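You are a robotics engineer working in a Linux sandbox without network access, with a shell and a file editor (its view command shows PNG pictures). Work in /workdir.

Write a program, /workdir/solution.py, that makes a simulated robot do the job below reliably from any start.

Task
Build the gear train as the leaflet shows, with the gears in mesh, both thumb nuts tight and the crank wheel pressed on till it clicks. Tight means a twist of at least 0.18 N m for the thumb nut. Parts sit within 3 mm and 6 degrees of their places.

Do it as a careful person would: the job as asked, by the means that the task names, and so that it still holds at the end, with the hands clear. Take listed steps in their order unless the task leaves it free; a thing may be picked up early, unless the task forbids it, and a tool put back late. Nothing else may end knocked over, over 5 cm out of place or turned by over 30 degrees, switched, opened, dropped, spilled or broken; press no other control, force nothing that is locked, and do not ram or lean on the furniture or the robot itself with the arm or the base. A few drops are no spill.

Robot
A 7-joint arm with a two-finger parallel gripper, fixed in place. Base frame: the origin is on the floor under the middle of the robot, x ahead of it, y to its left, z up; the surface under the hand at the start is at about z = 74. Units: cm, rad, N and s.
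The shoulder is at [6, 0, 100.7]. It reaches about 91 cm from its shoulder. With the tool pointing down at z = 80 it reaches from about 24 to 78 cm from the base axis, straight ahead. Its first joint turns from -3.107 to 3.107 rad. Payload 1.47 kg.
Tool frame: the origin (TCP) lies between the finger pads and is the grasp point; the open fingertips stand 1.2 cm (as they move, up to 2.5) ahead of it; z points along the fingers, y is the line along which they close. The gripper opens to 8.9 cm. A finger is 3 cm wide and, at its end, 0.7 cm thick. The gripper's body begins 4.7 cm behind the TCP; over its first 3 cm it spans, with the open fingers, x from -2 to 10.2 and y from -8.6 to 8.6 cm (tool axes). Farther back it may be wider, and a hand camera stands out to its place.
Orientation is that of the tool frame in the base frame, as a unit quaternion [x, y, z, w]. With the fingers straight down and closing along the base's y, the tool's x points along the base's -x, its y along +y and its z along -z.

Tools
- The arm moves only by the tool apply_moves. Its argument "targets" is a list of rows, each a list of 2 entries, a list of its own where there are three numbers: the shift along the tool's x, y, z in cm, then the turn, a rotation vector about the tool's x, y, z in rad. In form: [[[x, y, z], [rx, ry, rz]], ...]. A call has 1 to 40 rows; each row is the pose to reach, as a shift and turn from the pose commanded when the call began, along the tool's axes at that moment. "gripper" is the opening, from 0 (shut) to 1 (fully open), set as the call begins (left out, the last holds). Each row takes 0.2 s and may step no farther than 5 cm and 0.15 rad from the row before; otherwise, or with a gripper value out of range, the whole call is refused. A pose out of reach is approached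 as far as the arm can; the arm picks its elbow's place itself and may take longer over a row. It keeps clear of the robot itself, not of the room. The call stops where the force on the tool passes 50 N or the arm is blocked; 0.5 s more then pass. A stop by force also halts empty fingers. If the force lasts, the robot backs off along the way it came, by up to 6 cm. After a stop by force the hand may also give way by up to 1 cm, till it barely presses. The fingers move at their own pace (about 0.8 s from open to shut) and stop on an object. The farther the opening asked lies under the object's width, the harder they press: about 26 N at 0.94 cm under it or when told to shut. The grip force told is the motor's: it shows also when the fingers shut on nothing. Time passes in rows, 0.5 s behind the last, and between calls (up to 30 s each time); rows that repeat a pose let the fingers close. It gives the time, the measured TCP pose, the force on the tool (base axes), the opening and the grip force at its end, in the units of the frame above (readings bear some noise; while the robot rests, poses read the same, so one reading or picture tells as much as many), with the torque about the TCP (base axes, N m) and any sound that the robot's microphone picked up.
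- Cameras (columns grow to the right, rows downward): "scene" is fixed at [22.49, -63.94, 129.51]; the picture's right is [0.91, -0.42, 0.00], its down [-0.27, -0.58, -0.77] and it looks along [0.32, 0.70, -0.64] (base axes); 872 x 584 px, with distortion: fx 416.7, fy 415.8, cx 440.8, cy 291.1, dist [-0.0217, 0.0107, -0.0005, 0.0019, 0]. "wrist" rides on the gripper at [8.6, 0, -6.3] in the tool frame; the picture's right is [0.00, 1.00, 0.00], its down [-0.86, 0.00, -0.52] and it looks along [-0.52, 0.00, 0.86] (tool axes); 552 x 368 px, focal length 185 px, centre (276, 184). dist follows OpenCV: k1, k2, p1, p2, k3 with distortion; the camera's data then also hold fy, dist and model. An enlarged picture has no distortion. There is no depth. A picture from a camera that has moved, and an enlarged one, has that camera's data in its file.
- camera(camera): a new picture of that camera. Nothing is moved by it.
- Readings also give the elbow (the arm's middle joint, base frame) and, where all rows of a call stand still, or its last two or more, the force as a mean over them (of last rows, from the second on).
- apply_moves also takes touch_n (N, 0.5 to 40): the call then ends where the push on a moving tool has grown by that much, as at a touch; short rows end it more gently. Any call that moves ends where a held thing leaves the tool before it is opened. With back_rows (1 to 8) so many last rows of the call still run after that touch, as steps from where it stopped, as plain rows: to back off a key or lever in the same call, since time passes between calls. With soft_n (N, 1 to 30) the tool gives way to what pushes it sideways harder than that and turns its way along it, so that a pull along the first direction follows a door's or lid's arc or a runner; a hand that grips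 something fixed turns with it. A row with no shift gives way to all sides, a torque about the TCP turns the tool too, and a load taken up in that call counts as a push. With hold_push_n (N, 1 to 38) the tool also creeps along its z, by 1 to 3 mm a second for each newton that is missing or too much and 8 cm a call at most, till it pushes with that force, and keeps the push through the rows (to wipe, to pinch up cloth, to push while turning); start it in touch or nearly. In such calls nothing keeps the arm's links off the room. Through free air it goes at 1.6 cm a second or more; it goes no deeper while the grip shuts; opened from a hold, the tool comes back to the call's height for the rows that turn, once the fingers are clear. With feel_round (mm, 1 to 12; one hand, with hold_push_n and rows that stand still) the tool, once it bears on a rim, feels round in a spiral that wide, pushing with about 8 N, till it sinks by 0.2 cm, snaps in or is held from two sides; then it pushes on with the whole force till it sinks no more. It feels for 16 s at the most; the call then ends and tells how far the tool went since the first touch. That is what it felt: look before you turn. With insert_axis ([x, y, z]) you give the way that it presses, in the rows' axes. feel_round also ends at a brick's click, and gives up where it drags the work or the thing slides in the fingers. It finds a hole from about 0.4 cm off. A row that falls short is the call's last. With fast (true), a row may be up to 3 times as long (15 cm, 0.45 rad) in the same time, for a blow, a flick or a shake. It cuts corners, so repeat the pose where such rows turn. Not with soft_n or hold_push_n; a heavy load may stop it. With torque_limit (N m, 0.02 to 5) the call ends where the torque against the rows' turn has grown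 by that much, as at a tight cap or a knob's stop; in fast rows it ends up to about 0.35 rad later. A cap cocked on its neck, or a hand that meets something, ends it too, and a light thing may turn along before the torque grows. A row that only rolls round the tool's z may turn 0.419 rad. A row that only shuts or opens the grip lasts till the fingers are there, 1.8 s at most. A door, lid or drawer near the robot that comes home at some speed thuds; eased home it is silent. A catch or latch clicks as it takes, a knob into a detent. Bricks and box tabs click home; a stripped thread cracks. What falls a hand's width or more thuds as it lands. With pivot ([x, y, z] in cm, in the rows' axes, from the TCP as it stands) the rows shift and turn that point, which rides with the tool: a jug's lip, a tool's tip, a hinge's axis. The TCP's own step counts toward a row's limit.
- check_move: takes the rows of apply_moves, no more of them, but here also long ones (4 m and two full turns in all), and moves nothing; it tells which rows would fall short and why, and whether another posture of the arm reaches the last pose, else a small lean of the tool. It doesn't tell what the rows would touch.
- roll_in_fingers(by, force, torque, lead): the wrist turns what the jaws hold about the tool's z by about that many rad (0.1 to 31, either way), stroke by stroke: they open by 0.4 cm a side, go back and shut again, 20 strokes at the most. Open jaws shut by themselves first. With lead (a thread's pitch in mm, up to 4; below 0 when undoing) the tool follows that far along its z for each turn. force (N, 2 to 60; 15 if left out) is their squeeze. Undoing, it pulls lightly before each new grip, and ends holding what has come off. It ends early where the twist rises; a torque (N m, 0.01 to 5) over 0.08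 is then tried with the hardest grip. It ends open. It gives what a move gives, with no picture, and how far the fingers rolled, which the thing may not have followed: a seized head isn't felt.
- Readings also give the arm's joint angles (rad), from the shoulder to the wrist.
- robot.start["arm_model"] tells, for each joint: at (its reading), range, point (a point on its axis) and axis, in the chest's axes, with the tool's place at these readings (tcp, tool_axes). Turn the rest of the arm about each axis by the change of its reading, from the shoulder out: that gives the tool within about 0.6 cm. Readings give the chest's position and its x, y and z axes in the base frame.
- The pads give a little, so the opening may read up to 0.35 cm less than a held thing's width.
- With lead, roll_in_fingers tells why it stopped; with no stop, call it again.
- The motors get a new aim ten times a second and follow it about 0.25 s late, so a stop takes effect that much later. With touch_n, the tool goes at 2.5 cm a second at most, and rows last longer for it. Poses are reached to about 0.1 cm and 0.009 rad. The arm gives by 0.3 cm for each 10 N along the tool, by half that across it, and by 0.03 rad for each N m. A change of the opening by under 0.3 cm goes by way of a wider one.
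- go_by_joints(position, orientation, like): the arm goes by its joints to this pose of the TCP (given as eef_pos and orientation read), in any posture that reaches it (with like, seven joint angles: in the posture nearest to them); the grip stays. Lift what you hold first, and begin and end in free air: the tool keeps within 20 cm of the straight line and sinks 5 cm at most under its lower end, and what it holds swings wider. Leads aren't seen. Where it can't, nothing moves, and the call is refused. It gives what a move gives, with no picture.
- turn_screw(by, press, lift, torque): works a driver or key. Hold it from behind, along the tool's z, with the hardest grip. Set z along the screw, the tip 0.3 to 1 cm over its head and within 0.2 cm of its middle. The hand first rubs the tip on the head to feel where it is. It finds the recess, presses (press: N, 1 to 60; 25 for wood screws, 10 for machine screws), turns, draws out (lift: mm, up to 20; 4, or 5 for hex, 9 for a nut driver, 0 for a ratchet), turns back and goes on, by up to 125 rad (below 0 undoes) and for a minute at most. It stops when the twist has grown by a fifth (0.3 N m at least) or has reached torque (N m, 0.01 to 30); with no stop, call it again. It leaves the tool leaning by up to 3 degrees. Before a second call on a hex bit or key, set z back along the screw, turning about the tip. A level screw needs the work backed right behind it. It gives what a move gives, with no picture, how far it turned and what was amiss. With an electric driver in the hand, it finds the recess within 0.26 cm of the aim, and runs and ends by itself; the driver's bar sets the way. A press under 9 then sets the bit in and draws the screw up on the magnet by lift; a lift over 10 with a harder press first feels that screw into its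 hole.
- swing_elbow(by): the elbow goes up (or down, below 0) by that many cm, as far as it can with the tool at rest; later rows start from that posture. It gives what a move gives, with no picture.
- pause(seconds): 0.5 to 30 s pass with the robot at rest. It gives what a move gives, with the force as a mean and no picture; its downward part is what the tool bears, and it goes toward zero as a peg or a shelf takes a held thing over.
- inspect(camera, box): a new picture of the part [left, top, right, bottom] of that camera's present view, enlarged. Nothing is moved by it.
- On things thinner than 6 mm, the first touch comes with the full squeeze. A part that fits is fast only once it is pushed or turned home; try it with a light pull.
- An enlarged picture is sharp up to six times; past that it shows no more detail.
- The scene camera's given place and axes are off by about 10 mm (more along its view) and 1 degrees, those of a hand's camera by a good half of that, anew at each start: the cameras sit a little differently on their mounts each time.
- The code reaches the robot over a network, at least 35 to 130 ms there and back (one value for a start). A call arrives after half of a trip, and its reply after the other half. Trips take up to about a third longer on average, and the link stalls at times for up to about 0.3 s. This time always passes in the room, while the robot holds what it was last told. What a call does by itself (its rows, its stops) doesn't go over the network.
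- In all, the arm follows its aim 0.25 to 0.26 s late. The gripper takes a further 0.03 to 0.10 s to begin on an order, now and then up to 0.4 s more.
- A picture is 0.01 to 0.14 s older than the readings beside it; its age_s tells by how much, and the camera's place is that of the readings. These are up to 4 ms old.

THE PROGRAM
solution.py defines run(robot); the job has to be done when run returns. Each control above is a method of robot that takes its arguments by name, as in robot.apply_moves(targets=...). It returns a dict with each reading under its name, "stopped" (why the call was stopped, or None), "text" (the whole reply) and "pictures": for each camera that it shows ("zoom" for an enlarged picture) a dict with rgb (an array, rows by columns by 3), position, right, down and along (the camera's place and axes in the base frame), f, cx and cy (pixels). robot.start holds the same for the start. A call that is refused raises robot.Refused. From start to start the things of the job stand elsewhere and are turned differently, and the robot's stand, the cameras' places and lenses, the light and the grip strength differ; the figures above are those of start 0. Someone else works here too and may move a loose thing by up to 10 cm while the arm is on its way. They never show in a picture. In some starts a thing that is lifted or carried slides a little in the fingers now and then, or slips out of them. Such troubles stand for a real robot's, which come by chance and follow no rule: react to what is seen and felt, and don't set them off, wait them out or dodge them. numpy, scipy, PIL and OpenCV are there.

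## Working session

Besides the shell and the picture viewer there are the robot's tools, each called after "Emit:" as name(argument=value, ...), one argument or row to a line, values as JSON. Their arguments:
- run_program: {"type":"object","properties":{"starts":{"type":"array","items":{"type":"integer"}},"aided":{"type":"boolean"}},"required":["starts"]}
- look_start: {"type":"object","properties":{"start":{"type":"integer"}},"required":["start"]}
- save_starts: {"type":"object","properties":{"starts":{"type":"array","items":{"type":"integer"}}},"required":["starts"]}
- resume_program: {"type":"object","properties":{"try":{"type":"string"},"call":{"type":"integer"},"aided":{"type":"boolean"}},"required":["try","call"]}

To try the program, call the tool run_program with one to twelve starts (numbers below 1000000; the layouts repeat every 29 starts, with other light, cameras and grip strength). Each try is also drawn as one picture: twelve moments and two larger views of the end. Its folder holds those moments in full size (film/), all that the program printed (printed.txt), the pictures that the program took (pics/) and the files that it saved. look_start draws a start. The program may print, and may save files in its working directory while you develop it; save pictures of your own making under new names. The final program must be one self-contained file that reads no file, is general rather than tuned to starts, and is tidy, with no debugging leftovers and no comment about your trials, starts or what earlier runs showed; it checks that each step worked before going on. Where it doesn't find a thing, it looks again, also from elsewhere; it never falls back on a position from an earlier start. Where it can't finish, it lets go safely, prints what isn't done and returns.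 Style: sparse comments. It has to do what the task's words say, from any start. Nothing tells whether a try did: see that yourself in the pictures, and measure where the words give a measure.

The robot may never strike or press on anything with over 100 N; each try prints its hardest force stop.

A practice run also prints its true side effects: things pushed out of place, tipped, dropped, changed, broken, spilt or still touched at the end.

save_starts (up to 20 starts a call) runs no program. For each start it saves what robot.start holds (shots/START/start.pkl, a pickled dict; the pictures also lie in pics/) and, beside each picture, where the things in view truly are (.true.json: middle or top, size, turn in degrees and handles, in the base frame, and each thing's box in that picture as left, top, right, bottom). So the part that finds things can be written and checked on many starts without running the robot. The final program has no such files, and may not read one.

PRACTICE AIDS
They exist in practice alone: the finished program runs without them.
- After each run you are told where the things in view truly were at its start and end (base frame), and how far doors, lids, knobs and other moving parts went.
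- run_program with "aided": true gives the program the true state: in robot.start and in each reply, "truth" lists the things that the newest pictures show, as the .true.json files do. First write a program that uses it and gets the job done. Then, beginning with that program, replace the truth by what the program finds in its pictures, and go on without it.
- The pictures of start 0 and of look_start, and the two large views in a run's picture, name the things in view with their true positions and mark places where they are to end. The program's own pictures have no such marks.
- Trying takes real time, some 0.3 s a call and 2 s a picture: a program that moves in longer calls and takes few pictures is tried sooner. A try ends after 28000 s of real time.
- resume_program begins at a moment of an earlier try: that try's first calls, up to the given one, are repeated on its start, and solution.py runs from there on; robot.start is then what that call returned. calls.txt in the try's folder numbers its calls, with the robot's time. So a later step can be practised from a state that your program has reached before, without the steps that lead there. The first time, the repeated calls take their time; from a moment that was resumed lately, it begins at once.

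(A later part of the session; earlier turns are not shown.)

```bash
cd /workdir; cat src/c_view.py; cat dev/collect.py; cat dev/lib.py dev/data.py
```

```text
# Pictures and the fitting of shapes to them.

def sample(image, pixels):
    return map_coordinates(image, [pixels[..., 1], pixels[..., 0]], order=1, mode="nearest")


def folded(z, fold):
    return z if fold == 1 else z * z / (np.abs(z) + 1e-9)


def smear(field, sigma):
    real, imag = (cv2.GaussianBlur(np.float32(part), (0, 0), sigma) for part in (field.real, field.imag))
    field = (real + 1j * imag) * np.float32(2.5 * sigma)
    return field / np.maximum(1, np.abs(field))


class View:
    def __init__(self, picture, tool, gap, mount, cover=()):
        self.rgb, self.tool, self.gap, self.mount, self.cover = picture["rgb"], tool, gap, mount, cover
        self.f, self.centre = picture["f"], np.array([picture["cx"], picture["cy"]]) - 0.5
        self.size = np.array(self.rgb.shape[1::-1])
        light = cv2.GaussianBlur(np.log(self.rgb.astype(np.float32) + 25), (0, 0), 1.0)
        gy, gx = np.gradient(light, axis=(0, 1))
        slope = gx + 1j * gy
        self.slopes = {fold: (slope ** fold).mean(2) for fold in (1, 2)}
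        power = np.abs(self.slopes[2])
        across = np.exp(0.5j * np.angle(self.slopes[2]))
        across[(across.conj() * self.slopes[1]).real < 0] *= -1
        rows, cols = np.indices(power.shape, np.float32)
        crest = np.ones(power.shape, bool)
        for way in (across, -across):
            crest &= power >= cv2.remap(power, cols + way.real, rows + way.imag, cv2.INTER_LINEAR,
                                        borderMode=cv2.BORDER_REPLICATE)
        self.crests = crest * across * power / (power + 0.012 ** 2)
        self.spreads = {}

    @property
    def camera(self):
        return self.tool @ self.mount

    def pixel(self, points, camera=None):
        p = place(inv(self.camera if camera is None else camera), points)
        return self.centre + self.f * p[..., :2] / np.maximum(p[..., 2:], 1e-3)

    def onto(self, pixels, z):
        camera = self.camera
        ray = np.c_[(pixels - self.centre) / self.f, np.ones(len(pixels))] @ camera[:3, :3].T
        return camera[:3, 3] + ray * (z - camera[2, 3]) / np.minimum(ray[:, 2:], -1e-3)

    def scale(self, point):
        return self.f / np.linalg.norm(self.camera[:3, 3] - point)

    def sees(self, points):
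        pixels = self.pixel(points)
        free = ((pixels > 2) & (pixels < self.size - 3)).all(1)
        local, eye = place(inv(self.tool), points), self.mount[:3, 3]
        for x in (-1.7, 0.0, 1.7):
            share = (x - eye[0]) / (local[:, 0] - eye[0] + 1e-9)
            _, y, z = (eye + share[:, None] * (local - eye)).T
            side, above = np.abs(y) - self.gap / 2, fingertip(self.gap) + 0.2 - z
            free &= ~((share > 0) & (share < 1) & (above > 0) & (side > 0) & (side < 1.1 + 0.5 * above))
        for drum in self.cover:
            free &= ~behind(points, self.camera[:3, 3], drum)
        return free

    def edges(self, shape, T):
        """The shape's edges in sight, and what share of its near side they are."""
        edges = shape.edges(place(inv(T), self.camera[:3, 3]))
        seen = self.sees(place(T, edges[:, 0]))
        return edges[seen], seen.mean()

    def spread(self, sigma, fold):
        """The edges' normals, smeared by sigma pixels; folded twice, light and dark side count alike."""
        sigma = 1.4 ** round(np.log(max(sigma, 1.0)) / np.log(1.4))
        if (sigma, fold) not in self.spreads:
            self.spreads[sigma, fold] = smear(folded(self.crests, fold), sigma)
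        return self.spreads[sigma, fold]

    def colour(self, points):
        cols, rows = np.round(self.pixel(points)).astype(int).clip(0, self.size - 1).T
        return np.median(self.rgb[rows, cols], axis=0) + 5.0


def scores(views, shape, poses, slack):
    """For each pose, the share of the shape's edges that the pictures show within slack cm."""
    poses = np.asarray(poses)
    middle = poses[len(poses) // 2]
    total, weight = np.zeros(len(poses)), 0.0
    for view in views:
        edges, share = view.edges(shape, middle)
        if len(edges) < 8:
            continue
        local = inv(view.camera) @ poses
        p, d = (edges[:, i] @ local[:, :3, :3].transpose(0, 2, 1) for i in (0, 1))
        p = p + local[:, None, :3, 3]
        at = p[..., :2] / p[..., 2:]
        along = (d[..., 0] - at[..., 0] * d[..., 2]) + 1j * (d[..., 1] - at[..., 1] * d[..., 2])
        cols, rows = np.moveaxis(np.rint(view.centre + view.f * at).astype(int).clip(0, view.size - 1), -1, 0)
        found = view.spread(slack * view.scale(middle[:3, 3]), shape.fold)[rows, cols]
        normals = 1j * along / (np.abs(along) + 1e-9)
        total += share * (found * normals.conj() ** shape.fold).real.mean(1)
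        weight += share
    return total / max(weight, 0.25)


def search(views, shape, T, reach, step, turns=(0.0,), axes=np.eye(3)[:2]):
    """The best pose on a grid of shifts along two axes and of turns about the shape's own."""
    shifts = grid(span(reach, step), span(reach, step)) @ axes
    best = []
    for turn in turns:
        poses = np.repeat((T @ pose(turn=turn * UP if np.isscalar(turn) else turn))[None], len(shifts), 0)
        poses[:, :3, 3] += shifts
        found = scores(views, shape, poses, 0.6 * step)
        best.append((found.max(), poses[found.argmax()]))
    return max(best, key=lambda b: b[0])


def trace(view, shape, T, window):
    """For each edge of the shape, the nearest like edge of the picture within window cm."""
    edges, _ = view.edges(shape, T)
    points = edges[:, 0]
    pixels = view.pixel(place(T, points))
    normals = unit(view.pixel(place(T, points + 0.01 * edges[:, 1])) - pixels)[:, ::-1] * (-1, 1)
    reach = max(2.5, window * view.scale(T[:3, 3]))
    offsets = span(reach, 0.5)
    line = pixels[:, None] + offsets[:, None] * normals[:, None]
    turned = (normals @ (1, -1j))[:, None] ** shape.fold
    strength = (sample(view.slopes[shape.fold], line) * turned).real.clip(0) ** (1 / shape.fold)
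    left, mid, right = strength[:, :-2], strength[:, 1:-1], strength[:, 2:]
    merit = (mid >= left) * (mid > right) * mid / (mid + 0.03) * np.exp(-(offsets[1:-1] / reach) ** 2)
    pick = (np.arange(len(points)), merit.argmax(1))
    bend = np.minimum(left[pick] - 2 * mid[pick] + right[pick], -1e-9)
    offset = offsets[1:-1][pick[1]] + 0.25 * ((left[pick] - right[pick]) / bend).clip(-1, 1)
    found = pixels + offset[:, None] * normals
    weight = (merit[pick] > 0) * mid[pick] ** 2 / (mid[pick] ** 2 + 0.015 ** 2)
    return points, found, normals, weight


def solve(misfit, weights, x, doubt, soft):
    """Robust least squares; doubt is how far each unknown may be from zero."""
    for _ in range(4):
        r = misfit(x)
        J = np.array([misfit(x + d) - r for d in 1e-4 * np.eye(len(x))]).T / 1e-4
        w = weights / (1 + (r / soft) ** 2) / 4
        x = x - np.linalg.solve(J.T @ (w[:, None] * J) + np.diag(doubt ** -2), J.T @ (w * r) + x / doubt ** 2)
    return x


def fit(views, shape, T, doubt, window=0.3, axes=np.eye(3)):
    """Refines a pose by shifts along and turns about the given axes; gives its score too."""
    doubt = np.maximum(doubt, 1e-5)
    x = np.zeros(6)

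    def moved(x):
        return pose(T[:3, 3] + axes @ x[:3], axes @ x[3:]) @ pose(turn=rotvec(T))

    for reach in (window, window / 2, window / 4):
        traces = [trace(view, shape, moved(x), reach) for view in views]

        def misfit(x):
            U = moved(x)
            return np.concatenate([((view.pixel(place(U, p)) - found) * normals).sum(1)
                                   for view, (p, found, normals, _) in zip(views, traces)])

        soft = max(0.7, reach / 3 * views[0].scale(T[:3, 3]))
        x = solve(misfit, np.concatenate([t[3] for t in traces]), x, doubt, soft)
    return scores(views, shape, [moved(x)], 0.05)[0], moved(x)


def calibrate(views, base):
    """Corrects the camera's mount, which the views share, so that they all agree on the base."""
    mount = views[0].mount
    given = mount.copy()
    starts = [search([view], BASE, base, 1.6, 0.2, span(0.04, 0.02))[1] for view in views]
    starts = [fit([view], BASE, T, (1, 1, 1, 0.02, 0.02, 0.05), 0.5)[1] for view, T in zip(views, starts)]
    doubt = np.array([0.6, 0.6, 0.6, 0.015, 0.015, 0.015, 2, 2, 0.003, 0.1, 1])
    x = np.zeros(11)

    def moved(x):
        return flat(base[:3, 3] + x[6:9], yaw_of(base) + x[9])

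    for window, softs in ((0.15, (30, 8, 2)), (0.3, (2,)), (0.15, (1,)), (0.08, (0.6,))):
        traces = [trace(view, BASE, T, window) for view, T in zip(views, starts)]

        def misfit(x):
            M, T = given @ pose(x[:3], x[3:6]), moved(x)
            return np.concatenate([((view.pixel(place(T, p), view.tool @ M) - found) * normals).sum(1) + x[10]
                                   for view, (p, found, normals, _) in zip(views, traces)])

        for soft in softs:
            x = solve(misfit, np.concatenate([t[3] for t in traces]), x, doubt, soft)
        mount[:] = given @ pose(x[:3], x[3:6])
        starts = [moved(x)] * len(views)
    return scores(views, BASE, [moved(x)], 0.05)[0], moved(x)


def sweep(views, shape, floor, area, cell, count, turns=None):
    """Likely poses of a shape standing on the floor anywhere in the area (two corners)."""
    z = floor + np.median(shape.face[:, 0, 2])
    low = np.array(area[0], float)
    blocks = np.ceil((area[1] - low) / (8 * cell)).astype(int)
    probes = np.r_[low, z] + cell * grid(*(4 + 8 * np.arange(n) for n in blocks), [0])
    votes, watchers = np.zeros(8 * blocks, complex), 0
    for view in views:
        rows, cols = np.nonzero(np.abs(view.crests) > 0.3)
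        crest, pixels = view.crests[rows, cols], np.c_[cols, rows]
        points = view.onto(pixels, z)
        along = (view.onto(pixels + np.c_[crest.imag, -crest.real], z) - points)[:, :2] @ (1, 1j)
        index = np.rint((points[:, :2] - low) / cell).astype(int)
        keep = ((index >= 0) & (index < votes.shape)).all(1) & view.sees(points)
        np.add.at(votes, tuple(index[keep].T), folded(along[keep] / cell, shape.fold))
        watchers = watchers + view.sees(probes)
    votes = smear(votes / np.kron(np.maximum(watchers, 1).reshape(blocks), np.ones((8, 8))), 1.0)
    if turns is None:
        turns = np.arange(0, shape.period + 1e-6, 2 * cell / shape.radius)
    half = int(shape.radius / cell) + 2
    best, turned = np.full(votes.shape, -1.0), np.zeros(votes.shape)
    for turn in turns:
        at, along = (shape.face[:, i, :2] @ (1, 1j) * np.exp(1j * turn) for i in (0, 1))
        kernel = np.zeros((2 * half + 1,) * 2, np.complex64)
        index = np.rint(np.array([at.real, at.imag]) / cell).astype(int) + half
        np.add.at(kernel, tuple(index), (along / np.abs(along)) ** shape.fold / len(along))
        found = sum(cv2.filter2D(part(votes).copy(), -1, part(kernel).copy(), borderType=cv2.BORDER_CONSTANT)
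                    for part in (np.real, np.imag))
        turned[found > best] = turn
        best = np.maximum(best, found)
    peaks = np.argwhere((best == maximum_filter(best, int(1.2 / cell) * 2 + 1)) & (best > 0.1))
    peaks = peaks[np.argsort(-best[tuple(peaks.T)])[:count]]
    return [flat((*(low + cell * p), floor), turned[tuple(p)]) for p in peaks]

import pickle
np.set_printoptions(suppress=True,linewidth=200)
SHOULDER=np.array([6,0,100.7])
def azimuth(p): return np.arctan2(p[1],p[0]-6)
def stretch(T):
    z=T[:3,2]; out=unit((T[:3,3]-SHOULDER)*[1,1,0])
    return np.linalg.norm(T[:3,3]-24.7*z-7.6*unit(out-(out@z)*z)-SHOULDER)
class Arm:
    def __init__(s,robot):
        s.robot=robot; s.read(robot.start); s.aim=s.T.copy()
    def read(s,r):
        s.T=pose(r['eef_pos'],Rotation.from_quat(r['orientation']).as_rotvec()); s.gap=r['finger_gap']; s.roll=r['joint angles'][6]; s.q=np.array(r['joint angles']); s.el=r['elbow']; return r
    def move(s,goal,step=4.0,rest=1,**kw):
        a,b=s.aim,goal
        h0,h1=(np.arctan2(T[0,1],-T[1,1]) for T in (a,b))
        swing=azimuth(b[:3,3])-azimuth(a[:3,3])
        turn=wrap(h1-h0)
        turn=min(turn+2*np.pi*np.arange(-1,2),key=lambda t:abs(s.roll+swing-t)+.1*abs(t))
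        lean=rotvec(inv(flat((0,0,0),turn)@a)@b)
        shift=b[:3,3]-a[:3,3]
        n=int(max(1,np.ceil(np.linalg.norm(shift)/step),np.ceil((abs(turn)+np.linalg.norm(lean))/.145)))
        path=[flat(a[:3,3]+shift*k,turn*k)@pose(turn=rotvec(a))@pose(turn=lean*k) for k in np.arange(1,n+1)/n]+[b]*rest
        while path:
            leg,path=(path,[]) if len(path)<=20 else (path[:16],path[16:])
            rows=[inv(s.aim)@T for T in leg]
            r=s.read(s.robot.apply_moves(targets=[[T[:3,3].tolist(),rotvec(T).tolist()] for T in rows],**kw))
            s.aim=leg[-1]
            print('move',s.aim[:3,3].round(1),(s.T[:3,3]-s.aim[:3,3]).round(2),'az',azimuth(s.aim[:3,3]).round(2),'q7nom',wrap(azimuth(s.aim[:3,3])-yaw_of(s.aim)).round(2),'q',s.q.round(2),'el',s.el,r['stopped'],'t',r['t'])
            if r['stopped'] or np.linalg.norm(s.T[:3,3]-s.aim[:3,3])>.6:
                print(r['text']); s.aim=s.T.copy(); break
        return r
    def travel(s,goal):
        az=azimuth(goal[:3,3])
        r=s.read(s.robot.go_by_joints(position=goal[:3,3].tolist(),orientation=Rotation.from_matrix(goal[:3,:3]).as_quat().tolist(),like=[az,.4,0,1.6,0,1.2,wrap(az-yaw_of(goal))]))
        s.aim=goal
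        print('travel',s.aim[:3,3].round(1),(s.T[:3,3]-s.aim[:3,3]).round(2),rotvec(s.T@inv(s.aim)).round(3),'az',round(az,2),'q7nom',wrap(az-yaw_of(s.aim)).round(2),'q',s.q.round(2),'el',s.el,r['stopped'],'t',r['t'])
        if r['t']<6: print(r['text'])
MOUNT=np.eye(4); MOUNT[:3,:3]=np.array([[0,1,0],[-.8559,0,-.5172],[-.5172,0,.8559]]).T; MOUNT[:3,3]=[8.6,0,-6.3]
def run(robot):
    a=Arm(robot); shots=[]
    def snap(box,tag):
        r=robot.camera(camera='wrist') if box is None else robot.inspect(camera='wrist',box=[int(round(b)) for b in box])
        P=dict(list(r['pictures'].values())[0]); P['T']=a.T.copy(); P['gap']=a.gap; P['tag']=tag; P['truth']=r.get('truth'); shots.append(P)
        for t in r.get('truth') or []: things[(t['name'],tuple(np.round(t['centre'])))]=t
    def look(X,zoom,tag):
        v=place(inv(a.T@MOUNT),X); hw,hh=276/zoom,184/zoom
        u=np.clip(276+185.3*v[0]/v[2],hw,552-hw); w=np.clip(184+185.3*v[1]/v[2],hh,368-hh)
        snap([u-hw,w-hh,u+hw,w+hh],tag)
    def viewpoint(X,psi,tilt,dist,up=.2):
        T=hand((0,0,0),psi,tilt); ray=(T@MOUNT)[:3,:3]@[0,-np.sin(up),np.cos(up)]
        return shifted(T,X-dist*ray-(T@MOUNT)[:3,3])
    things={}
    print(a.q,a.el)
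    for t in robot.start['truth']: things[(t['name'],tuple(np.round(t['centre'])))]=t
    for y,psi in ((27,180),(0,-165),(-27,180)):
        a.travel(hand((47,y,105),np.radians(psi))); a.move(a.aim)
        snap(None,'wide')
        for r in (0,122):
            for c in (0,184,368): snap([c,r,c+184,r+123],'survey')
    b=[t for t in things.values() if t['name']=='gear train base'][0]
    L=np.array([b['centre'][0]-2,b['centre'][1],75.2])
    for psi,tilt,d in ((-160,0,19),(-90,0,18),(-90,22,28),(0,-18,22),(90,0,18),(90,-15,30)):
        a.travel(viewpoint(L,np.radians(psi),np.radians(tilt),d))
        look(L,d/11,'cal')
    for y in (-22,22):
        a.travel(hand((54,y,104),np.arctan2(y,48),np.radians(10)))
        for r in (0,122):
            for c in (0,184,368): snap([c,r,c+184,r+123],'survey2')
    parts=[t for t in things.values() if t['size'][2]<6 and t['size'][1]<6 or t['name']=='bridge plate']
    for t in sorted(parts,key=lambda t:-t['centre'][1]):
        X=np.array(t['centre']); psi=azimuth(X)-np.radians(160)
        if t['name']=='bridge plate':
            psi=np.radians(t['yaw'])+np.pi*(abs(t['yaw'])<90)
        for tilt in (0,-.1,-.2,-.3):
            T=hand((X[0],X[1],t['foot_top_z'][0]+10),psi,tilt)
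            if stretch(T)<63.4: break
        a.move(shifted(a.aim,(-2,0,89-a.aim[2,3])),rest=0); a.travel(shifted(T,(-3,0,89-T[2,3])))
        a.move(T,rest=2,gripper=min(1,(min(t['size'][:2])+1.4)/8.9))
        look(X,{'s':5,'l':5,'t':4}.get(t['name'][0],3) if t['name']!='bridge plate' else 1.3,'hover '+t['name'])
    a.move(shifted(a.aim,(-8,0,8)))
    for P in shots: P['rgb']=cv2.imencode('.png',P['rgb'])[1]
    pickle.dump((shots,list(things.values())),open('shots.pkl','wb'))
import glob,sys,time
sys.path.insert(0,'/workdir/dev')
from data import *
for f in sorted(glob.glob('/workdir/src/[a-z]_*.py')): exec(compile(open(f).read(),f,'exec'))
np.set_printoptions(suppress=True,precision=3,linewidth=200)
M0=np.eye(4); M0[:3,:3]=np.array([[0,1,0],[-.8559,0,-.5172],[-.5172,0,.8559]]).T; M0[:3,3]=[8.6,0,-6.3]
def mkviews(S,src='cam'):
    mount=M0.copy(); out=[]
    off=np.median([P['position']-(P['T']@M0)[:3,3] for P in S],0)
    for P in S:
        T=P['T']
        if src=='cam':
            C=pose(P['position']-off,rotvec(np.array([P['right'],P['down'],P['along']]).T)); T=C@inv(M0)
        v=View(P,T,P['gap'],mount); v.tag=P['tag']; v.P=P; out.append(v)
    return out
def draw(v,shape,T,im=None,col=(0,255,0),k=2):
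    im=cv2.resize(v.rgb,None,fx=k,fy=k,interpolation=cv2.INTER_CUBIC) if im is None else im
    e,_=v.edges(shape,T)
    for p,d in e:
        a,b=(v.pixel(place(T,np.array([p-d*.3,p+d*.3])))+.5)*k-.5
        cv2.line(im,tuple((a*16).astype(int)),tuple((b*16).astype(int)),col,1,cv2.LINE_AA,4)
    return im
def calibrated(k):
    S,things=load(k)
    b=[t for t in things if t['name']=='gear train base'][0]
    V=mkviews(S,'eef'); B=flat((*b['centre'][:2],74),np.pi/2)
    cv=[v for v in V if v.tag=='cal']+[v for v in V if v.tag[:6]=='survey' and v.edges(BASE,B)[1]>.35]
    s2,B=calibrate(cv,B)
    return V,B,things
import pickle, numpy as np, cv2
RUNS={12:'009_start12',5:'009_start5',41:'010_start41',7:'010_start7',10:'011_start10',8:'011_start8',2:'011_start2',9:'011_start9'}
def load(k):
    shots,things=pickle.load(open(f'/workdir/runs/{RUNS.get(k,k)}/shots.pkl','rb'))
    for P in shots: P['rgb']=cv2.imdecode(P['rgb'],1)
    return shots,things
def mont(ims,cols,out,W=None):
    W=W or 1950//cols; H=int(W*ims[0].shape[0]/ims[0].shape[1])
    M=np.zeros((H*((len(ims)+cols-1)//cols),W*cols,3),np.uint8)
    for k,i in enumerate(ims): M[k//cols*H:k//cols*H+H,k%cols*W:k%cols*W+W]=cv2.resize(i,(W,H),interpolation=cv2.INTER_AREA)
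    cv2.imwrite(out,M[...,::-1])
```

```bash
cd /workdir; cat dev/u4.py; echo ------; cat dev/u5.py; echo ------; cat dev/u6.py; echo ------; cat dev/u7.py; echo -----; cat dev/arm2.py; echo -----; cat dev/aid2.py
```

```text
from lib import *
SH={'short spacer':spacer(.95),'long spacer':spacer(1.9),'drive pinion':PINION,'red double gear':cog(1.2,1.8),'blue output gear':cog(.9,1.2),'bridge plate':BRIDGE,'thumb nut':NUT,'crank wheel':CRANK}
def nearest(things,T):
    t=min(things,key=lambda t:np.hypot(*(np.array(t['centre'][:2])-T[:2,3]))); d=T[:2,3]-t['centre'][:2]
    return (t['name'][:6]+str(d.round(2))+('' if abs(T[2,3]-t['foot_top_z'][0])<.2 else 'Z')) if np.hypot(*d)<2 else '?'+str(T[:2,3].round(0))
for k in map(int,sys.argv[1:]):
    V,B,things=calibrated(k); sv=[v for v in V if v.tag=='survey']; area=((30,-58),(90,58))
    print('=====',k)
    t0=time.time()
    for sh in TRAYS:
        c=[fit(sv,sh,T,(1,1,0,0,0,.1),.5) for T in sweep(sv,sh,74,area,.4,2)]
        print('tray',[(round(float(s),2),nearest(things,T),round(float(np.degrees(yaw_of(T))),1)) for s,T in c],round(time.time()-t0,1))
    c=[fit(sv,LEAFLET,T,(1,0,0,0,0,.1),.4) for T in sweep(sv,LEAFLET,74,((70,-40),(95,40)),.3,4,np.pi/2+span(.4,.02))]
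    print('leaf',[(round(float(s),2),(T[:2,3]-B[:2,3]).round(1),round(float(np.degrees(yaw_of(T))),1)) for s,T in c],round(time.time()-t0,1))
    for n,sh in SH.items():
        t0=time.time(); c=[]
        for fl in (74,74.4):
            for T in sweep(sv,sh,fl,area,.25 if sh is BRIDGE else .1,5):
                w=[v for v in sv if v.sees(T[None,:3,3])[0]]
                if w: c.append(fit(w,sh,T,(.3,.3,0,0,0,.1 if sh.period else 0),.2))
        c.sort(key=lambda x:-x[0])
        print(n[:12],' '.join(f'{s:.2f}:{nearest(things,T)}' for s,T in c[:6]),round(time.time()-t0,1))
------
from lib import *
out={}
W=np.exp(2j*np.pi*np.arange(3)/3)
for k in RUNS:
    V,B,things=calibrated(k); sv=[v for v in V if v.tag=='survey']
    white=np.median(np.concatenate([v.rgb[::8,::8].reshape(-1,3) for v in sv]),0)+10
    for t in things:
        if t['size'][2]>6 or 'base' in t['name']: continue
        r={'y':1.9,'r':1.9,'bl':1.9}.get(t['name'][0],{'bl':1.9,'th':.9,'dr':.7,'cr':1.9,'sh':.5,'lo':.5}.get(t['name'][:2],.8))
        z=t['foot_top_z'][0]+{'th':1.4,'cr':1.2,'sh':.95,'lo':1.9,'ge':.4,'fi':.4}.get(t['name'][:2],.8)
        P=ring(r,z)[:,0]+[*t['centre'][:2],0]
        for v in V:
            if v.tag!='cal' and v.sees(P).all():
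                c=(np.log((v.colour(P)+5)/white)@W)
                out.setdefault(t['name'],[]).append((np.degrees(np.angle(c)),abs(c),np.log(v.colour(P)/v.colour(ring(r+1.8,z)[:,0]+[*t['centre'][:2],0])).mean()))
for n,o in out.items():
    o=np.array(o); print(n,len(o),'hue',np.percentile(o[:,0],[0,5,50,95,100]).round(),'sat',np.percentile(o[:,1],[0,5,20,50,100]).round(2),'light',np.percentile(o[:,2],[0,5,50,95,100]).round(2))
------
from lib import *
def dcog(): return Shape(teeth(25,.8),2*np.pi/25,[ring(.33,1.8),ring(1.95,.8),ring(1.2,1.8)],blocks=[(0,0,1.2,.8,1.8)])
blue=Shape(teeth(25,.8),2*np.pi/25,[ring(.33,1.2),ring(1.95,.8),ring(.9,1.2)],blocks=[(0,0,.9,.8,1.2)])
SH={'short spacer':spacer(.95),'long spacer':spacer(1.9),'drive pinion':PINION,'red double gear':dcog(),'yellow double gear':dcog(),'blue output gear':blue,'bridge plate':BRIDGE,'thumb nut':NUT,'crank wheel':CRANK}
obs={}; ims={}
for k in RUNS:
    V,B,things=calibrated(k)
    for v in V:
        if v.tag[:5]!='hover': continue
        n=v.tag[6:]; sh=SH[n]
        t=min([t for t in things if t['name']==n],key=lambda t:np.hypot(*(v.tool[:2,3]-t['centre'][:2])))
        T0=flat((*t['centre'][:2],t['foot_top_z'][0]),np.radians(t['yaw']+180*(n=='bridge plate')))
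        s,T=search([v],sh,T0,.6,.1,np.arange(0,sh.period+1e-6,.04) if 0<sh.period<1 else (0.,))
        s,T=fit([v],sh,T,(.3,.3,0,0,0,.1 if sh.period else 0),.15)
        s3,T3=fit([v],sh,T,(.5,.5,.5,0,0,.1 if sh.period else 0),.15)
        d=(inv(v.tool)[:3,:3]@(T[:3,3]-T0[:3,3]))[:2]
        obs.setdefault(n,[]).append((v,T,T0,s,d,T3[2,3]-T[2,3],wrap(yaw_of(T)-yaw_of(T0),sh.period or 1)))
        if k in(5,12): 
            im=draw(v,sh,T,k=3); c=((v.pixel(place(T,[[0,0,1.2]]))[0])*3).astype(int); h=300 if n!='bridge plate' else 540
            ims[n,k]=cv2.getRectSubPix(im,(2*h,2*h),(float(c[0]),float(c[1])))
for n,o in obs.items():
    print(n,'score',np.array([x[3] for x in o]).round(2),'\n  off tool xy mean',np.mean([x[4] for x in o],0),'sd',np.std([x[4] for x in o],0),'dz by size',np.array([x[5] for x in o]).round(2),'phase',np.degrees([x[6] for x in o]).round(0))
    if n=='bridge plate': continue
    rows={}
    for v,T,T0,*_ in o:
        p,f,nn,w=trace(v,SH[n],T,.12)
        r=((f-v.pixel(place(T,p)))*nn).sum(1)
        def J(d): return ((v.pixel(place(T,p+1e-3*d))-v.pixel(place(T,p)))*nn).sum(1)/1e-3
        rad=unit(p*[1,1,0]); ang=wrap(np.arctan2(p[:,1],p[:,0]),SH[n].period or 9)
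        Jr,Jz,Jt=J(rad),J(UP),J(np.cross(UP,rad)*np.sign(ang)[:,None])
        for i in range(len(p)): rows.setdefault((round(np.hypot(*p[i,:2]),2),round(p[i,2],2)),[]).append((Jr[i],Jz[i],Jt[i],r[i],w[i]))
    for g,a in sorted(rows.items()):
        a=np.array(a)
        if len(a)<50: continue
        tooth=SH[n].period and g[1]==.8 and g[0] not in(1.95,1.94)
        A=a[:,:2] if not tooth else (a[:,2:3] if g[0] not in (2.69,1.19) else a[:,:1])
        x=solve(lambda x:A@x-a[:,3],a[:,4],np.zeros(A.shape[1]),np.ones(A.shape[1]),.7)
        print('    ',g,len(a),x,'med|r|',np.median(abs(A@x-a[:,3])).round(2),'w',a[:,4].mean().round(2))
mont(list(ims.values()),6,'../pics/a.png')
------
from lib import *
for k in (12,5,8):
    V,B,things=calibrated(k)
    for v in V:
        if 'double' not in v.tag: continue
        t=[t for t in things if t['name']==v.tag[6:]][0]
        T=flat((*t['centre'][:2],t['foot_top_z'][0]),np.radians(t['yaw']))
        s,T=fit([v],SINGLE,T,(.3,.3,0,0,0,.1),.15)
        sh=Shape(teeth(10,1.8)); a=np.radians(np.arange(0,36,1.)); sc=[scores([v],sh,[T@flat((0,0,0),x)],.04)[0] for x in a]
        s2,U=fit([v],sh,T@flat((0,0,0),a[np.argmax(sc)]),(0,0,.1,0,0,.1),.1)
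        print(k,v.tag,np.argmax(sc),round(max(sc),2),np.degrees(wrap(yaw_of(U)-yaw_of(T))).round(1),(U[2,3]-T[2,3]).round(3))
-----
import numpy as np, time, pickle
from scipy.spatial.transform import Rotation as Rot
np.set_printoptions(suppress=True,precision=3)
def down(psi, tilt=0.0):
    c,s=np.cos(psi),np.sin(psi)
    R=np.array([[c,s,0],[s,-c,0],[0,0,-1.0]])
    return R@Rot.from_rotvec([0,tilt,0]).as_matrix()
def wrap(a): return (a+np.pi)%(2*np.pi)-np.pi
def tip(gap): return 1.22-4.204+np.sqrt(5.5**2-(gap/2-.894)**2)
STD=('stopped','text','t','eef_pos','orientation','force','torque','finger_gap','finger_force','joint angles','elbow','chest position','chest axes','pictures','truth','mean force')
class Arm:
    def __init__(s,robot):
        s.robot=robot; s.take(robot.start); s.cp=s.p.copy(); s.cR=s.R.copy(); s.shots=[]; s.n=0
    def take(s,r):
        s.r=r
        if 'eef_pos' in r:
            s.p=np.array(r['eef_pos'],float); s.R=Rot.from_quat(r['orientation']).as_matrix(); s.q=np.array(r['joint angles']); s.gap=r['finger_gap']
        return r
    def extra(s,r): return [l for l in r['text'].split('\n') if l.split(':')[0] not in STD and 'joints allow' not in l]
    def call(s,name,**kw):
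        r=s.take(getattr(s.robot,name)(**kw)); s.n+=1
        print(s.n,name,kw,'p',s.p,'F',r['force'],'T',r['torque'],'gap',r['finger_gap'],'t',r['t'],s.extra(r))
        s.cp,s.cR=s.p.copy(),s.R.copy(); return r
    def go(s,p=None,R=None,step=3.0,hold=0,**kw):
        R=s.cR if R is None else R
        p=s.cp if p is None else np.array(p,float)
        az0=np.arctan2(s.cp[1],s.cp[0]-6); az1=np.arctan2(p[1],p[0]-6)
        ps0=np.arctan2(s.cR[1,1],s.cR[0,1]); ps1=np.arctan2(R[1,1],R[0,1])
        q7=s.q[6]
        d=wrap(ps1-ps0)
        want=wrap(az1-(ps1+np.pi/2))
        if abs(d)>.5 or abs(az1-az0)>.1: d=min((d+k*2*np.pi for k in(-1,0,1)),key=lambda x:abs(q7+(az1-az0)-x-want))
        rest=Rot.from_matrix((Rot.from_rotvec([0,0,d]).as_matrix()@s.cR).T@R).as_rotvec()
        n=int(max(1,np.ceil(np.linalg.norm(p-s.cp)/step),np.ceil((abs(d)+np.linalg.norm(rest))/0.145)))
        if n+hold>40 or abs(d)>3:
            k=0.5
            s.go(s.cp+(p-s.cp)*k,Rot.from_rotvec([0,0,d*k]).as_matrix()@s.cR@Rot.from_rotvec(rest*k).as_matrix(),step,**kw)
            return s.go(p,R,step,hold,**kw)
        rows=[]
        for i in range(1,n+1):
            k=i/n
            Rk=Rot.from_rotvec([0,0,d*k]).as_matrix()@s.cR@Rot.from_rotvec(rest*k).as_matrix()
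            rows.append([(s.cR.T@(p-s.cp)*k).tolist(),Rot.from_matrix(s.cR.T@Rk).as_rotvec().tolist()])
        rows+=[rows[-1]]*hold
        r=s.take(s.robot.apply_moves(targets=rows,**kw)); s.n+=1
        er=Rot.from_matrix(s.R@R.T).as_rotvec()
        print(s.n,'go',np.round(p,2),kw,'err',np.round(s.p-p,2),'rot',np.round(er,3),'F',r['force'],'T',r['torque'],'gap',r['finger_gap'],r['finger_force'],'t',r['t'],s.extra(r))
        s.cp,s.cR=p.copy(),R.copy()
        if r['stopped'] or 'hold_push_n' in kw: s.cp[2]=s.p[2]
        if np.linalg.norm(s.p-s.cp)>.5 or 'soft_n' in kw or 'feel_round' in kw: s.cp=s.p.copy()
        if np.linalg.norm(er)>.02: s.cR=s.R.copy()
        return r
    def settle(s,p,R=None,tol=.05,ztol=.15,n=8):
        p=np.array(p,float)
        s.go(p,R,hold=1)
        for i in range(n):
            e=p-s.p
            if np.hypot(*e[:2])<tol and abs(e[2])<ztol: return
            s.go(s.cp+e+.25*(s.p-s.cp),hold=1)
    def snap(s,box=None,cam='wrist',tag=''):
        r=s.robot.camera(camera=cam) if box is None else s.robot.inspect(camera=cam,box=[int(round(b)) for b in box]); s.n+=1
        P=dict(list(r['pictures'].values())[0]); P['tcp']=s.p.copy(); P['R']=s.R.copy(); P['tag']=tag; P['cam']=cam; P['gap']=s.gap; P['truth']=r.get('truth')
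        s.shots.append(P); return P
    def save(s): pickle.dump(s.shots,open('shots.pkl','wb'))
    def look(s,X,zoom,tag=''):
        c=s.p+s.R@np.array([8.6,0,-6.3]); v=s.R.T@(np.array(X)-c)
        al=v@[-0.5172,0,0.8559]; u=276+185.3*v[1]/al; w=184+185.3*(v@[-0.8559,0,-0.5172])/al
        hw,hh=276/zoom,184/zoom
        u=np.clip(u,hw,552-hw); w=np.clip(w,hh,368-hh)
        return s.snap([u-hw,w-hh,u+hw,w+hh],tag=tag)
-----
PARTS={'short spacer':(1.4,.15,5),'long spacer':(1.4,.5,5),'drive pinion':(1.3,2.2,3),'yellow double gear':(5.4,.15,3),'red double gear':(5.4,.15,3),'blue output gear':(5.4,.15,3),'bridge plate':(2.4,.15,1.5),'thumb nut':(2.6,.4,4),'crank wheel':(4.4,.2,3)}
class Job:
    def __init__(s,robot):
        s.a=Arm(robot); s.robot=robot; s.T=s.a.snap(cam='scene',tag='scene')['truth']
        s.base=np.array([58.,-2.])
        for t in s.T:
            if t['name']=='gear train base': s.base=np.array(t['centre'][:2])
    def truth(s,name):
        T=s.a.snap(tag='truth')['truth']
        r=[t for t in T if t['name']==name]; print('TRUTH',r); return r
    def pick(s,name):
        a=s.a; w,h,zoom=PARTS[name]
        t=[t for t in s.T if t['name']==name and t['foot_top_z'][0]<74.6][0]; s.T.remove(t)
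        x,y,_=t['centre']; z=t['foot_top_z'][0]
        psi=np.arctan2(y,x-6)+np.radians(160) if name!='bridge plate' else np.radians(t['yaw'])
        a.go([a.cp[0],a.cp[1],max(a.cp[2],86)])
        a.go([x,y,86],down(psi),gripper=(w+1.4)/8.9)
        a.settle([x,y,t['foot_top_z'][1]+3.5])
        a.look([x,y,z+1],zoom,'over '+name)
        zz=z+h+tip(w)
        a.go([x,y,zz+.1],step=1,touch_n=6)
        a.settle([x,y,zz],ztol=.06,tol=.08)
        a.go(gripper=0)
        off=a.p-[x,y,z]
        a.go([x,y,80.9+off[2]+.5])
        a.look(a.p-off+[0,0,.8],zoom,'held '+name)
        return off[2]
    def place(s,name,u,top,seat,psi=-np.pi/2,spin=False):
        a=s.a; w,h,zoom=PARTS[name]
        dz=s.pick(name)
        if a.gap<w-.3: raise SystemExit('no grip')
        b=[t for t in a.snap(cam='wrist',tag='base')['truth']+a.snap(cam='scene',tag='base')['truth'] if t['name']=='gear train base']
        print('BASE',b[:1])
        x,y=s.base+[0,u]
        a.go([x,y,a.cp[2]],down(psi))
        a.settle([x,y,top+dz+.3],tol=.04)
        a.look(a.p-[0,0,dz-.8],zoom,'above '+name)
        r=a.go([a.cp[0],a.cp[1],seat+dz-.4],step=.4,touch_n=8)
        print('BOTTOM',name,a.p[2]-dz)
        a.look(a.p-[0,0,dz-.8],zoom,'down '+name)
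        k=0
        while spin and a.p[2]-dz>seat+.3 and k<6:
            k+=1
            a.go(a.cp+[0,0,.2]); psi+=.06
            a.go(R=down(psi))
            a.go([a.cp[0],a.cp[1],seat+dz-.4],step=.4,touch_n=8)
            print('BOTTOM',name,a.p[2]-dz)
        return dz
    def release(s,name):
        a=s.a; w,h,zoom=PARTS[name]
        a.go(gripper=(w+.8)/8.9)
        a.go([a.cp[0],a.cp[1],86],step=1.5)
        s.truth(name)
        a.look([a.p[0],a.p[1],77],3,'done '+name)

def run(robot):
    j=Job(robot); a=j.a
    try:
        for u in (9.6,-9.6):
            dz=j.place('thumb nut',u,80.6,79.4)
            for k in range(6):
                r=a.call('roll_in_fingers',by=31,lead=1.0,torque=.25)
                j.truth('thumb nut'); a.look(a.p-[0,0,2],3,'rolled')
                if 'twist' in r['text'] or 'tight' in r['text']: break
            j.release('thumb nut')
        dz=j.place('crank wheel',5.4,80.8,79.0)
        j.truth('crank wheel')
        for F in (12,18,25,32):
            r=a.go(hold=8,hold_push_n=F); print('BOTTOM',a.p[2]-dz)
            j.truth('crank wheel'); a.look(a.p-[0,0,2],3,'pressed')
            if 'click' in r['text']: break
        j.release('crank wheel')
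    finally: a.save()
```

View /workdir/start0/pics/000_scene.png

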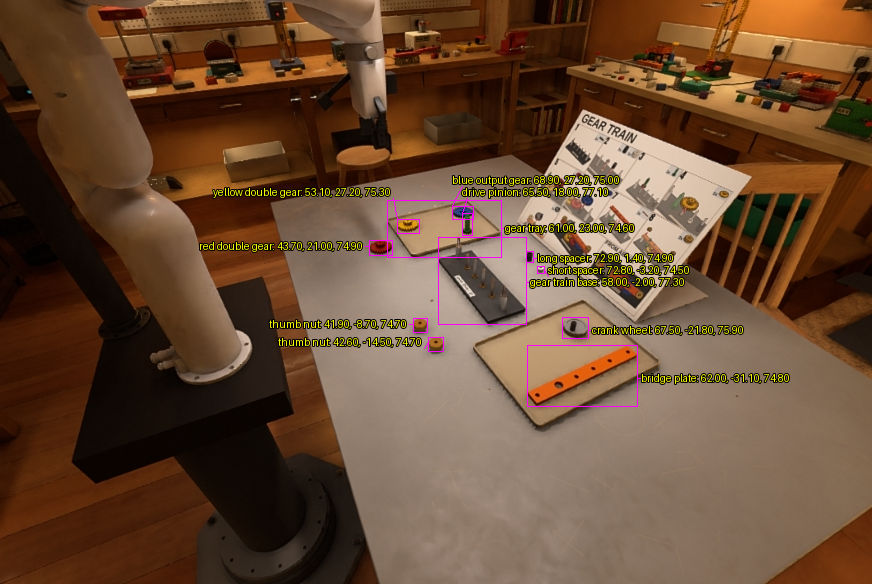

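```bash
cd /workdir; ls pics runs/007_start0 runs/007_start0/film; tail -60 runs/007_start0/printed.txt | cut -c1-400
```

```text
pics:
a.png
b.png
m.png
m2.png
m_s.png
m_w.png

runs/007_start0:
calls.txt
film
film.png
pics
printed.txt
shots.pkl
solution.py

runs/007_start0/film:
00_0s.png
01_18s.png
02_36s.png
03_65s.png
04_82s.png
05_99s.png
06_115s.png
07_138s.png
08_154s.png
09_195s.png
10_231s.png
11_248s.png
54 go [58.07 -3.81 82.57] {} err [-0.1   0.04 -0.1 ] rot [0.004 0.001 0.003] F [0.0, 0.2, 0.0] T [0.01, 0.03, -0.01] gap 5.41 26.0 t 165.8 []
55 go [58.08 -3.83 82.61] {} err [-0.11  0.05 -0.14] rot [0.004 0.001 0.003] F [0.4, 0.9, 0.7] T [0.0, 0.01, -0.01] gap 5.41 25.0 t 166.8 []
57 go [58.08 -3.83 78.28] {'touch_n': 8} err [-0.04  0.01  3.46] rot [0.003 0.003 0.003] F [-1.7, -1.5, 0.0] T [-0.03, 0.01, 0.04] gap 5.41 25.7 t 168.5 ["stopped in row 4: the force on the tool changed by as much as was asked; the commanded pose now lies on the row's line, as far along as the tool got"]
BOTTOM red double gear 79.41
59 go [58.08 -3.83 81.94] {} err [ 0.01  0.1  -0.08] rot [0.004 0.001 0.003] F [-1.1, -1.8, 0.3] T [-0.01, 0.0, 0.01] gap 5.41 26.3 t 169.5 []
60 go [58.08 -3.83 81.94] {} err [-0.02  0.05 -0.06] rot [0.004 0.002 0.001] F [0.2, -0.4, -1.2] T [0.03, -0.01, -0.01] gap 5.41 25.3 t 170.3 []
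61 go [58.08 -3.83 78.28] {'touch_n': 8} err [-0.04 -0.02  0.4 ] rot [ 0.004  0.002 -0.001] F [-1.0, 0.0, 0.6] T [0.01, 0.0, 0.02] gap 5.41 25.4 t 173.3 ["stopped in row 10: the force on the tool changed by as much as was asked; the commanded pose now lies on the row's line, as far along as the tool got"]
BOTTOM red double gear 76.35000000000001
62 go [58.08 -3.83 78.68] {'gripper': 0.6966292134831461} err [-0.09  0.01 -0.03] rot [ 0.004  0.002 -0.001] F [-1.0, 0.7, 0.2] T [0.02, -0.03, 0.02] gap 6.21 0.1 t 174.3 []
63 go [58.08 -3.83 86.  ] {} err [0.02 0.04 0.07] rot [ 0.004  0.002 -0.001] F [0.8, -0.4, 0.0] T [0.0, 0.02, -0.02] gap 6.21 0.0 t 175.9 []
TRUTH [{'name': 'red double gear', 'centre': [58.0, -3.8, 77.2], 'size': [5.4, 5.4, 1.8], 'yaw': 30.0, 'tilt': 0, 'foot_top_z': [76.3, 78.1]}]
66 go [58.08 -3.83 86.  ] {} err [0.03 0.05 0.02] rot [ 0.004  0.002 -0.001] F [-0.4, 0.4, 0.4] T [0.02, -0.01, -0.02] gap 6.21 0.1 t 177.1 []
67 go [63.49 11.69 86.  ] {'gripper': 0.7640449438202248} err [-0.02 -0.06  0.07] rot [-0.005  0.002  0.002] F [-0.6, -0.6, 0.6] T [0.01, -0.04, 0.0] gap 6.77 0.0 t 181.1 []
68 go [68.9 27.2 86. ] {'gripper': 0.7640449438202248} err [-0.06  0.03  0.  ] rot [-0.002  0.004 -0.001] F [0.3, -0.5, -0.3] T [-0.02, -0.01, 0.02] gap 6.77 0.0 t 185.2 []
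69 go [68.9 27.2 79.1] {} err [-0.04 -0.1  -0.25] rot [-0.     0.004 -0.003] F [0.3, -0.2, 0.3] T [0.0, 0.01, 0.0] gap 6.77 0.1 t 186.6 []
70 go [68.93 27.28 79.29] {} err [-0.03 -0.06 -0.24] rot [-0.     0.004 -0.003] F [-0.5, 0.4, 0.0] T [0.05, -0.02, -0.06] gap 6.77 0.1 t 187.7 []
72 go [68.9  27.2  76.86] {'touch_n': 6} err [-0.15  0.07 -0.24] rot [-0.     0.002 -0.003] F [-0.7, -0.3, 0.6] T [0.01, -0.01, 0.0] gap 6.77 0.0 t 189.4 []
73 go [68.9  27.2  76.76] {} err [-0.16  0.06 -0.14] rot [-0.     0.004 -0.003] F [0.6, -0.2, 0.4] T [0.05, 0.02, -0.01] gap 6.77 0.0 t 190.5 []
74 go [69.02 27.15 76.87] {} err [-0.13  0.12 -0.15] rot [-0.     0.004 -0.005] F [-0.1, -0.1, -0.9] T [0.01, 0.01, 0.0] gap 6.77 0.0 t 191.5 []
75 go [69.02 27.15 76.87] {'gripper': 0} err [-0.11  0.15 -0.12] rot [-0.     0.004 -0.003] F [-0.4, -0.5, 0.7] T [-0.01, 0.03, 0.02] gap 5.4 25.9 t 193.3 []
76 go [68.9  27.2  83.75] {} err [-0.14  0.04 -0.41] rot [-0.002  0.008 -0.005] F [-0.4, 0.5, -0.1] T [-0.04, 0.01, 0.01] gap 5.4 25.7 t 194.5 []
BASE [{'name': 'gear train base', 'centre': [58.0, -2.0, 77.3], 'size': [23.0, 8.5, 6.6], 'yaw': -90.0, 'tilt': 0, 'foot_top_z': [74.0, 80.6]}]
80 go [63.45  9.9  83.75] {} err [-0.14  0.13 -0.21] rot [ 0.     0.004 -0.   ] F [-0.8, -0.5, -0.6] T [0.04, 0.0, 0.02] gap 5.4 25.7 t 199.0 []
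81 go [58.   -7.4  83.75] {} err [-0.11 -0.09  0.06] rot [ 0.  0. -0.] F [0.1, 0.5, -0.5] T [0.01, 0.02, -0.01] gap 5.4 25.6 t 203.1 []
82 go [58.   -7.4  82.55] {} err [-0.02 -0.14 -0.01] rot [0.    0.    0.003] F [0.2, 0.2, 0.0] T [0.0, 0.0, 0.0] gap 5.4 25.7 t 204.1 []
83 go [58.02 -7.3  82.56] {} err [ 0.05 -0.05 -0.01] rot [0.    0.    0.003] F [0.2, 1.2, -0.4] T [-0.01, 0.0, -0.01] gap 5.4 25.7 t 205.2 []
84 go [57.97 -7.36 82.56] {} err [-0.06 -0.   -0.07] rot [-0.     0.003  0.003] F [0.3, 0.7, -0.3] T [-0.01, 0.02, -0.01] gap 5.4 26.0 t 206.2 []
85 go [58.04 -7.4  82.6 ] {} err [-0.01 -0.01 -0.14] rot [0.    0.    0.003] F [0.7, 0.0, 0.4] T [0.01, -0.03, -0.05] gap 5.4 25.1 t 207.3 []
87 go [58.04 -7.4  79.25] {'touch_n': 8} err [-0.02 -0.01  0.36] rot [0.    0.    0.003] F [-0.2, 0.1, -0.3] T [-0.01, -0.02, 0.02] gap 5.4 26.0 t 210.2 ["stopped in row 9: the force on the tool changed by as much as was asked; the commanded pose now lies on the row's line, as far along as the tool got"]
BOTTOM blue output gear 77.26
89 go [58.04 -7.4  79.61] {'gripper': 0.6966292134831461} err [-0.03 -0.01  0.  ] rot [-0.     0.003  0.003] F [0.2, -0.1, 0.7] T [0.0, -0.02, -0.01] gap 6.2 0.0 t 211.6 []
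90 go [58.04 -7.4  86.  ] {} err [-0.05 -0.02  0.05] rot [0.    0.    0.003] F [0.4, -0.5, -0.2] T [0.02, -0.01, -0.03] gap 6.2 0.1 t 213.2 []
TRUTH [{'name': 'blue output gear', 'centre': [58.0, -7.4, 77.9], 'size': [5.4, 5.4, 1.2], 'yaw': 2.0, 'tilt': 0, 'foot_top_z': [77.3, 78.5]}]
93 go [58.04 -7.4  86.  ] {} err [-0.05 -0.04  0.03] rot [-0.     0.003  0.003] F [-0.2, 0.0, -0.2] T [0.02, 0.01, -0.01] gap 6.2 0.1 t 214.3 []
94 go [ 62.  -31.1  86. ] {'gripper': 0.42696629213483145} err [ 0.02 -0.06  0.08] rot [-0.     0.006 -0.004] F [-0.4, -0.4, 0.7] T [0.0, 0.02, 0.01] gap 3.81 0.0 t 218.2 []
95 go [ 62.  -31.1  78.7] {} err [-0.01  0.18  0.05] rot [-0.     0.006 -0.004] F [-0.1, 0.5, -0.1] T [0.01, -0.01, 0.01] gap 3.81 0.1 t 219.7 []
96 go [ 62.01 -31.24  78.66] {} err [-0.03  0.06  0.04] rot [-0.     0.006 -0.004] F [0.2, 0.8, 0.8] T [0.0, -0.01, -0.03] gap 3.81 0.0 t 221.5 []
97 go [ 62.02 -31.15  78.67] {} err [-0.1   0.12  0.04] rot [-0.     0.006 -0.004] F [-0.1, 0.2, 0.1] T [0.01, -0.01, -0.04] gap 3.81 0.2 t 222.6 []
98 go [ 62.08 -31.19  78.67] {} err [-0.09  0.04  0.03] rot [-0.     0.006 -0.004] F [0.5, 0.1, -0.7] T [-0.01, -0.01, -0.02] gap 3.81 0.0 t 223.6 []
99 go [ 62.06 -31.13  78.68] {} err [ 0.02 -0.06 -0.08] rot [-0.     0.006 -0.004] F [-0.4, -0.5, -0.4] T [0.02, 0.0, -0.01] gap 3.81 0.0 t 224.7 []
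100 go [ 61.99 -31.05  78.76] {} err [-0.01 -0.03 -0.05] rot [-0.     0.006 -0.004] F [0.5, -0.1, 0.1] T [-0.03, 0.01, 0.01] gap 3.81 0.1 t 225.7 []
102 go [ 62.   -31.1   77.16] {'touch_n': 6} err [ 0.06 -0.01  0.03] rot [-0.     0.006 -0.004] F [0.2, 0.5, 0.7] T [0.0, 0.01, -0.02] gap 3.81 0.0 t 227.2 []
103 go [ 62.   -31.1   77.06] {} err [ 0.06 -0.02  0.05] rot [-0.     0.006 -0.004] F [-0.2, 0.5, 0.5] T [-0.01, 0.03, 0.02] gap 3.81 0.0 t 228.2 []
104 go [ 62.   -31.1   77.06] {'gripper': 0} err [ 0.06 -0.02  0.05] rot [-0.     0.006 -0.004] F [0.1, 0.5, -0.5] T [0.01, 0.02, 0.01] gap 2.41 25.8 t 229.4 []
105 go [ 62.   -31.1   84.11] {} err [-0.26  0.05  0.  ] rot [-0.     0.006 -0.004] F [0.7, -0.8, -0.3] T [0.02, -0.02, 0.02] gap 2.41 25.5 t 230.8 []
BASE [{'name': 'gear train base', 'centre': [58.0, -2.0, 77.3], 'size': [23.0, 8.5, 6.6], 'yaw': -90.0, 'tilt': 0, 'foot_top_z': [74.0, 80.6]}]
109 go [58.   -2.   84.11] {} err [-0.08  0.23 -0.2 ] rot [0.001 0.004 0.001] F [0.2, -0.2, 0.0] T [0.02, -0.02, 0.01] gap 2.41 25.5 t 234.5 []
110 go [58.   -2.   83.81] {} err [-0.07  0.22 -0.14] rot [0.001 0.004 0.003] F [1.2, -0.2, 0.7] T [0.02, 0.01, -0.01] gap 2.41 26.5 t 235.5 []
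111 go [58.05 -2.16 83.91] {} err [-0.05  0.24 -0.15] rot [0.001 0.004 0.003] F [1.0, -0.8, 0.1] T [-0.01, 0.03, 0.02] gap 2.41 26.5 t 236.6 []
112 go [58.04 -2.18 83.93] {} err [ 0.01  0.14 -0.2 ] rot [0.001 0.004 0.003] F [0.8, -0.7, -0.9] T [-0.01, 0.03, -0.01] gap 2.41 25.7 t 237.6 []
113 go [57.99 -2.11 83.96] {} err [-0.07  0.11 -0.16] rot [0.001 0.004 0.003] F [0.0, 0.1, -0.4] T [0.01, 0.0, -0.01] gap 2.41 26.0 t 238.7 []
114 go [58.05 -2.08 83.93] {} err [ 0.02  0.12 -0.13] rot [0.001 0.004 0.003] F [-0.4, 0.6, 0.0] T [0.02, -0.01, -0.01] gap 2.41 25.7 t 239.7 []
115 go [57.99 -2.09 83.91] {} err [-0.06  0.08 -0.13] rot [0.001 0.004 0.003] F [-1.0, 0.1, 0.0] T [0.0, -0.02, 0.01] gap 2.41 25.9 t 240.8 []
116 go [58.04 -2.06 83.9 ] {} err [-0.09  0.08 -0.01] rot [0.001 0.004 0.003] F [-0.1, 0.1, -0.4] T [-0.01, 0.0, 0.04] gap 2.41 26.2 t 241.8 []
117 go [58.07 -2.06 83.82] {} err [-0.06  0.04 -0.05] rot [0.001 0.004 0.003] F [0.8, 0.6, -0.2] T [-0.03, -0.01, 0.02] gap 2.41 25.5 t 242.8 []
119 go [58.07 -2.06 80.91] {'touch_n': 8} err [-0.01  0.03  0.37] rot [0.001 0.004 0.003] F [-0.6, -0.2, 1.0] T [0.05, 0.01, 0.0] gap 2.41 26.4 t 245.5 ["stopped in row 8: the force on the tool changed by as much as was asked; the commanded pose now lies on the row's line, as far along as the tool got"]
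BOTTOM bridge plate 78.57000000000001
121 go [58.07 -2.06 81.28] {'gripper': 0.3595505617977528} err [-0.01  0.1   0.  ] rot [0.004 0.004 0.003] F [-0.2, -0.6, -0.6] T [-0.01, 0.02, 0.0] gap 3.13 0.0 t 246.7 []
122 go [58.07 -2.06 86.  ] {} err [-0.09  0.12 -0.02] rot [0.003 0.003 0.003] F [0.2, -0.5, 0.0] T [0.0, 0.0, -0.01] gap 3.13 0.1 t 248.1 []
TRUTH [{'name': 'bridge plate', 'centre': [58.1, -2.0, 79.0], 'size': [21.2, 2.4, 0.8], 'yaw': -90.0, 'tilt': 0, 'foot_top_z': [78.6, 79.4]}]
```

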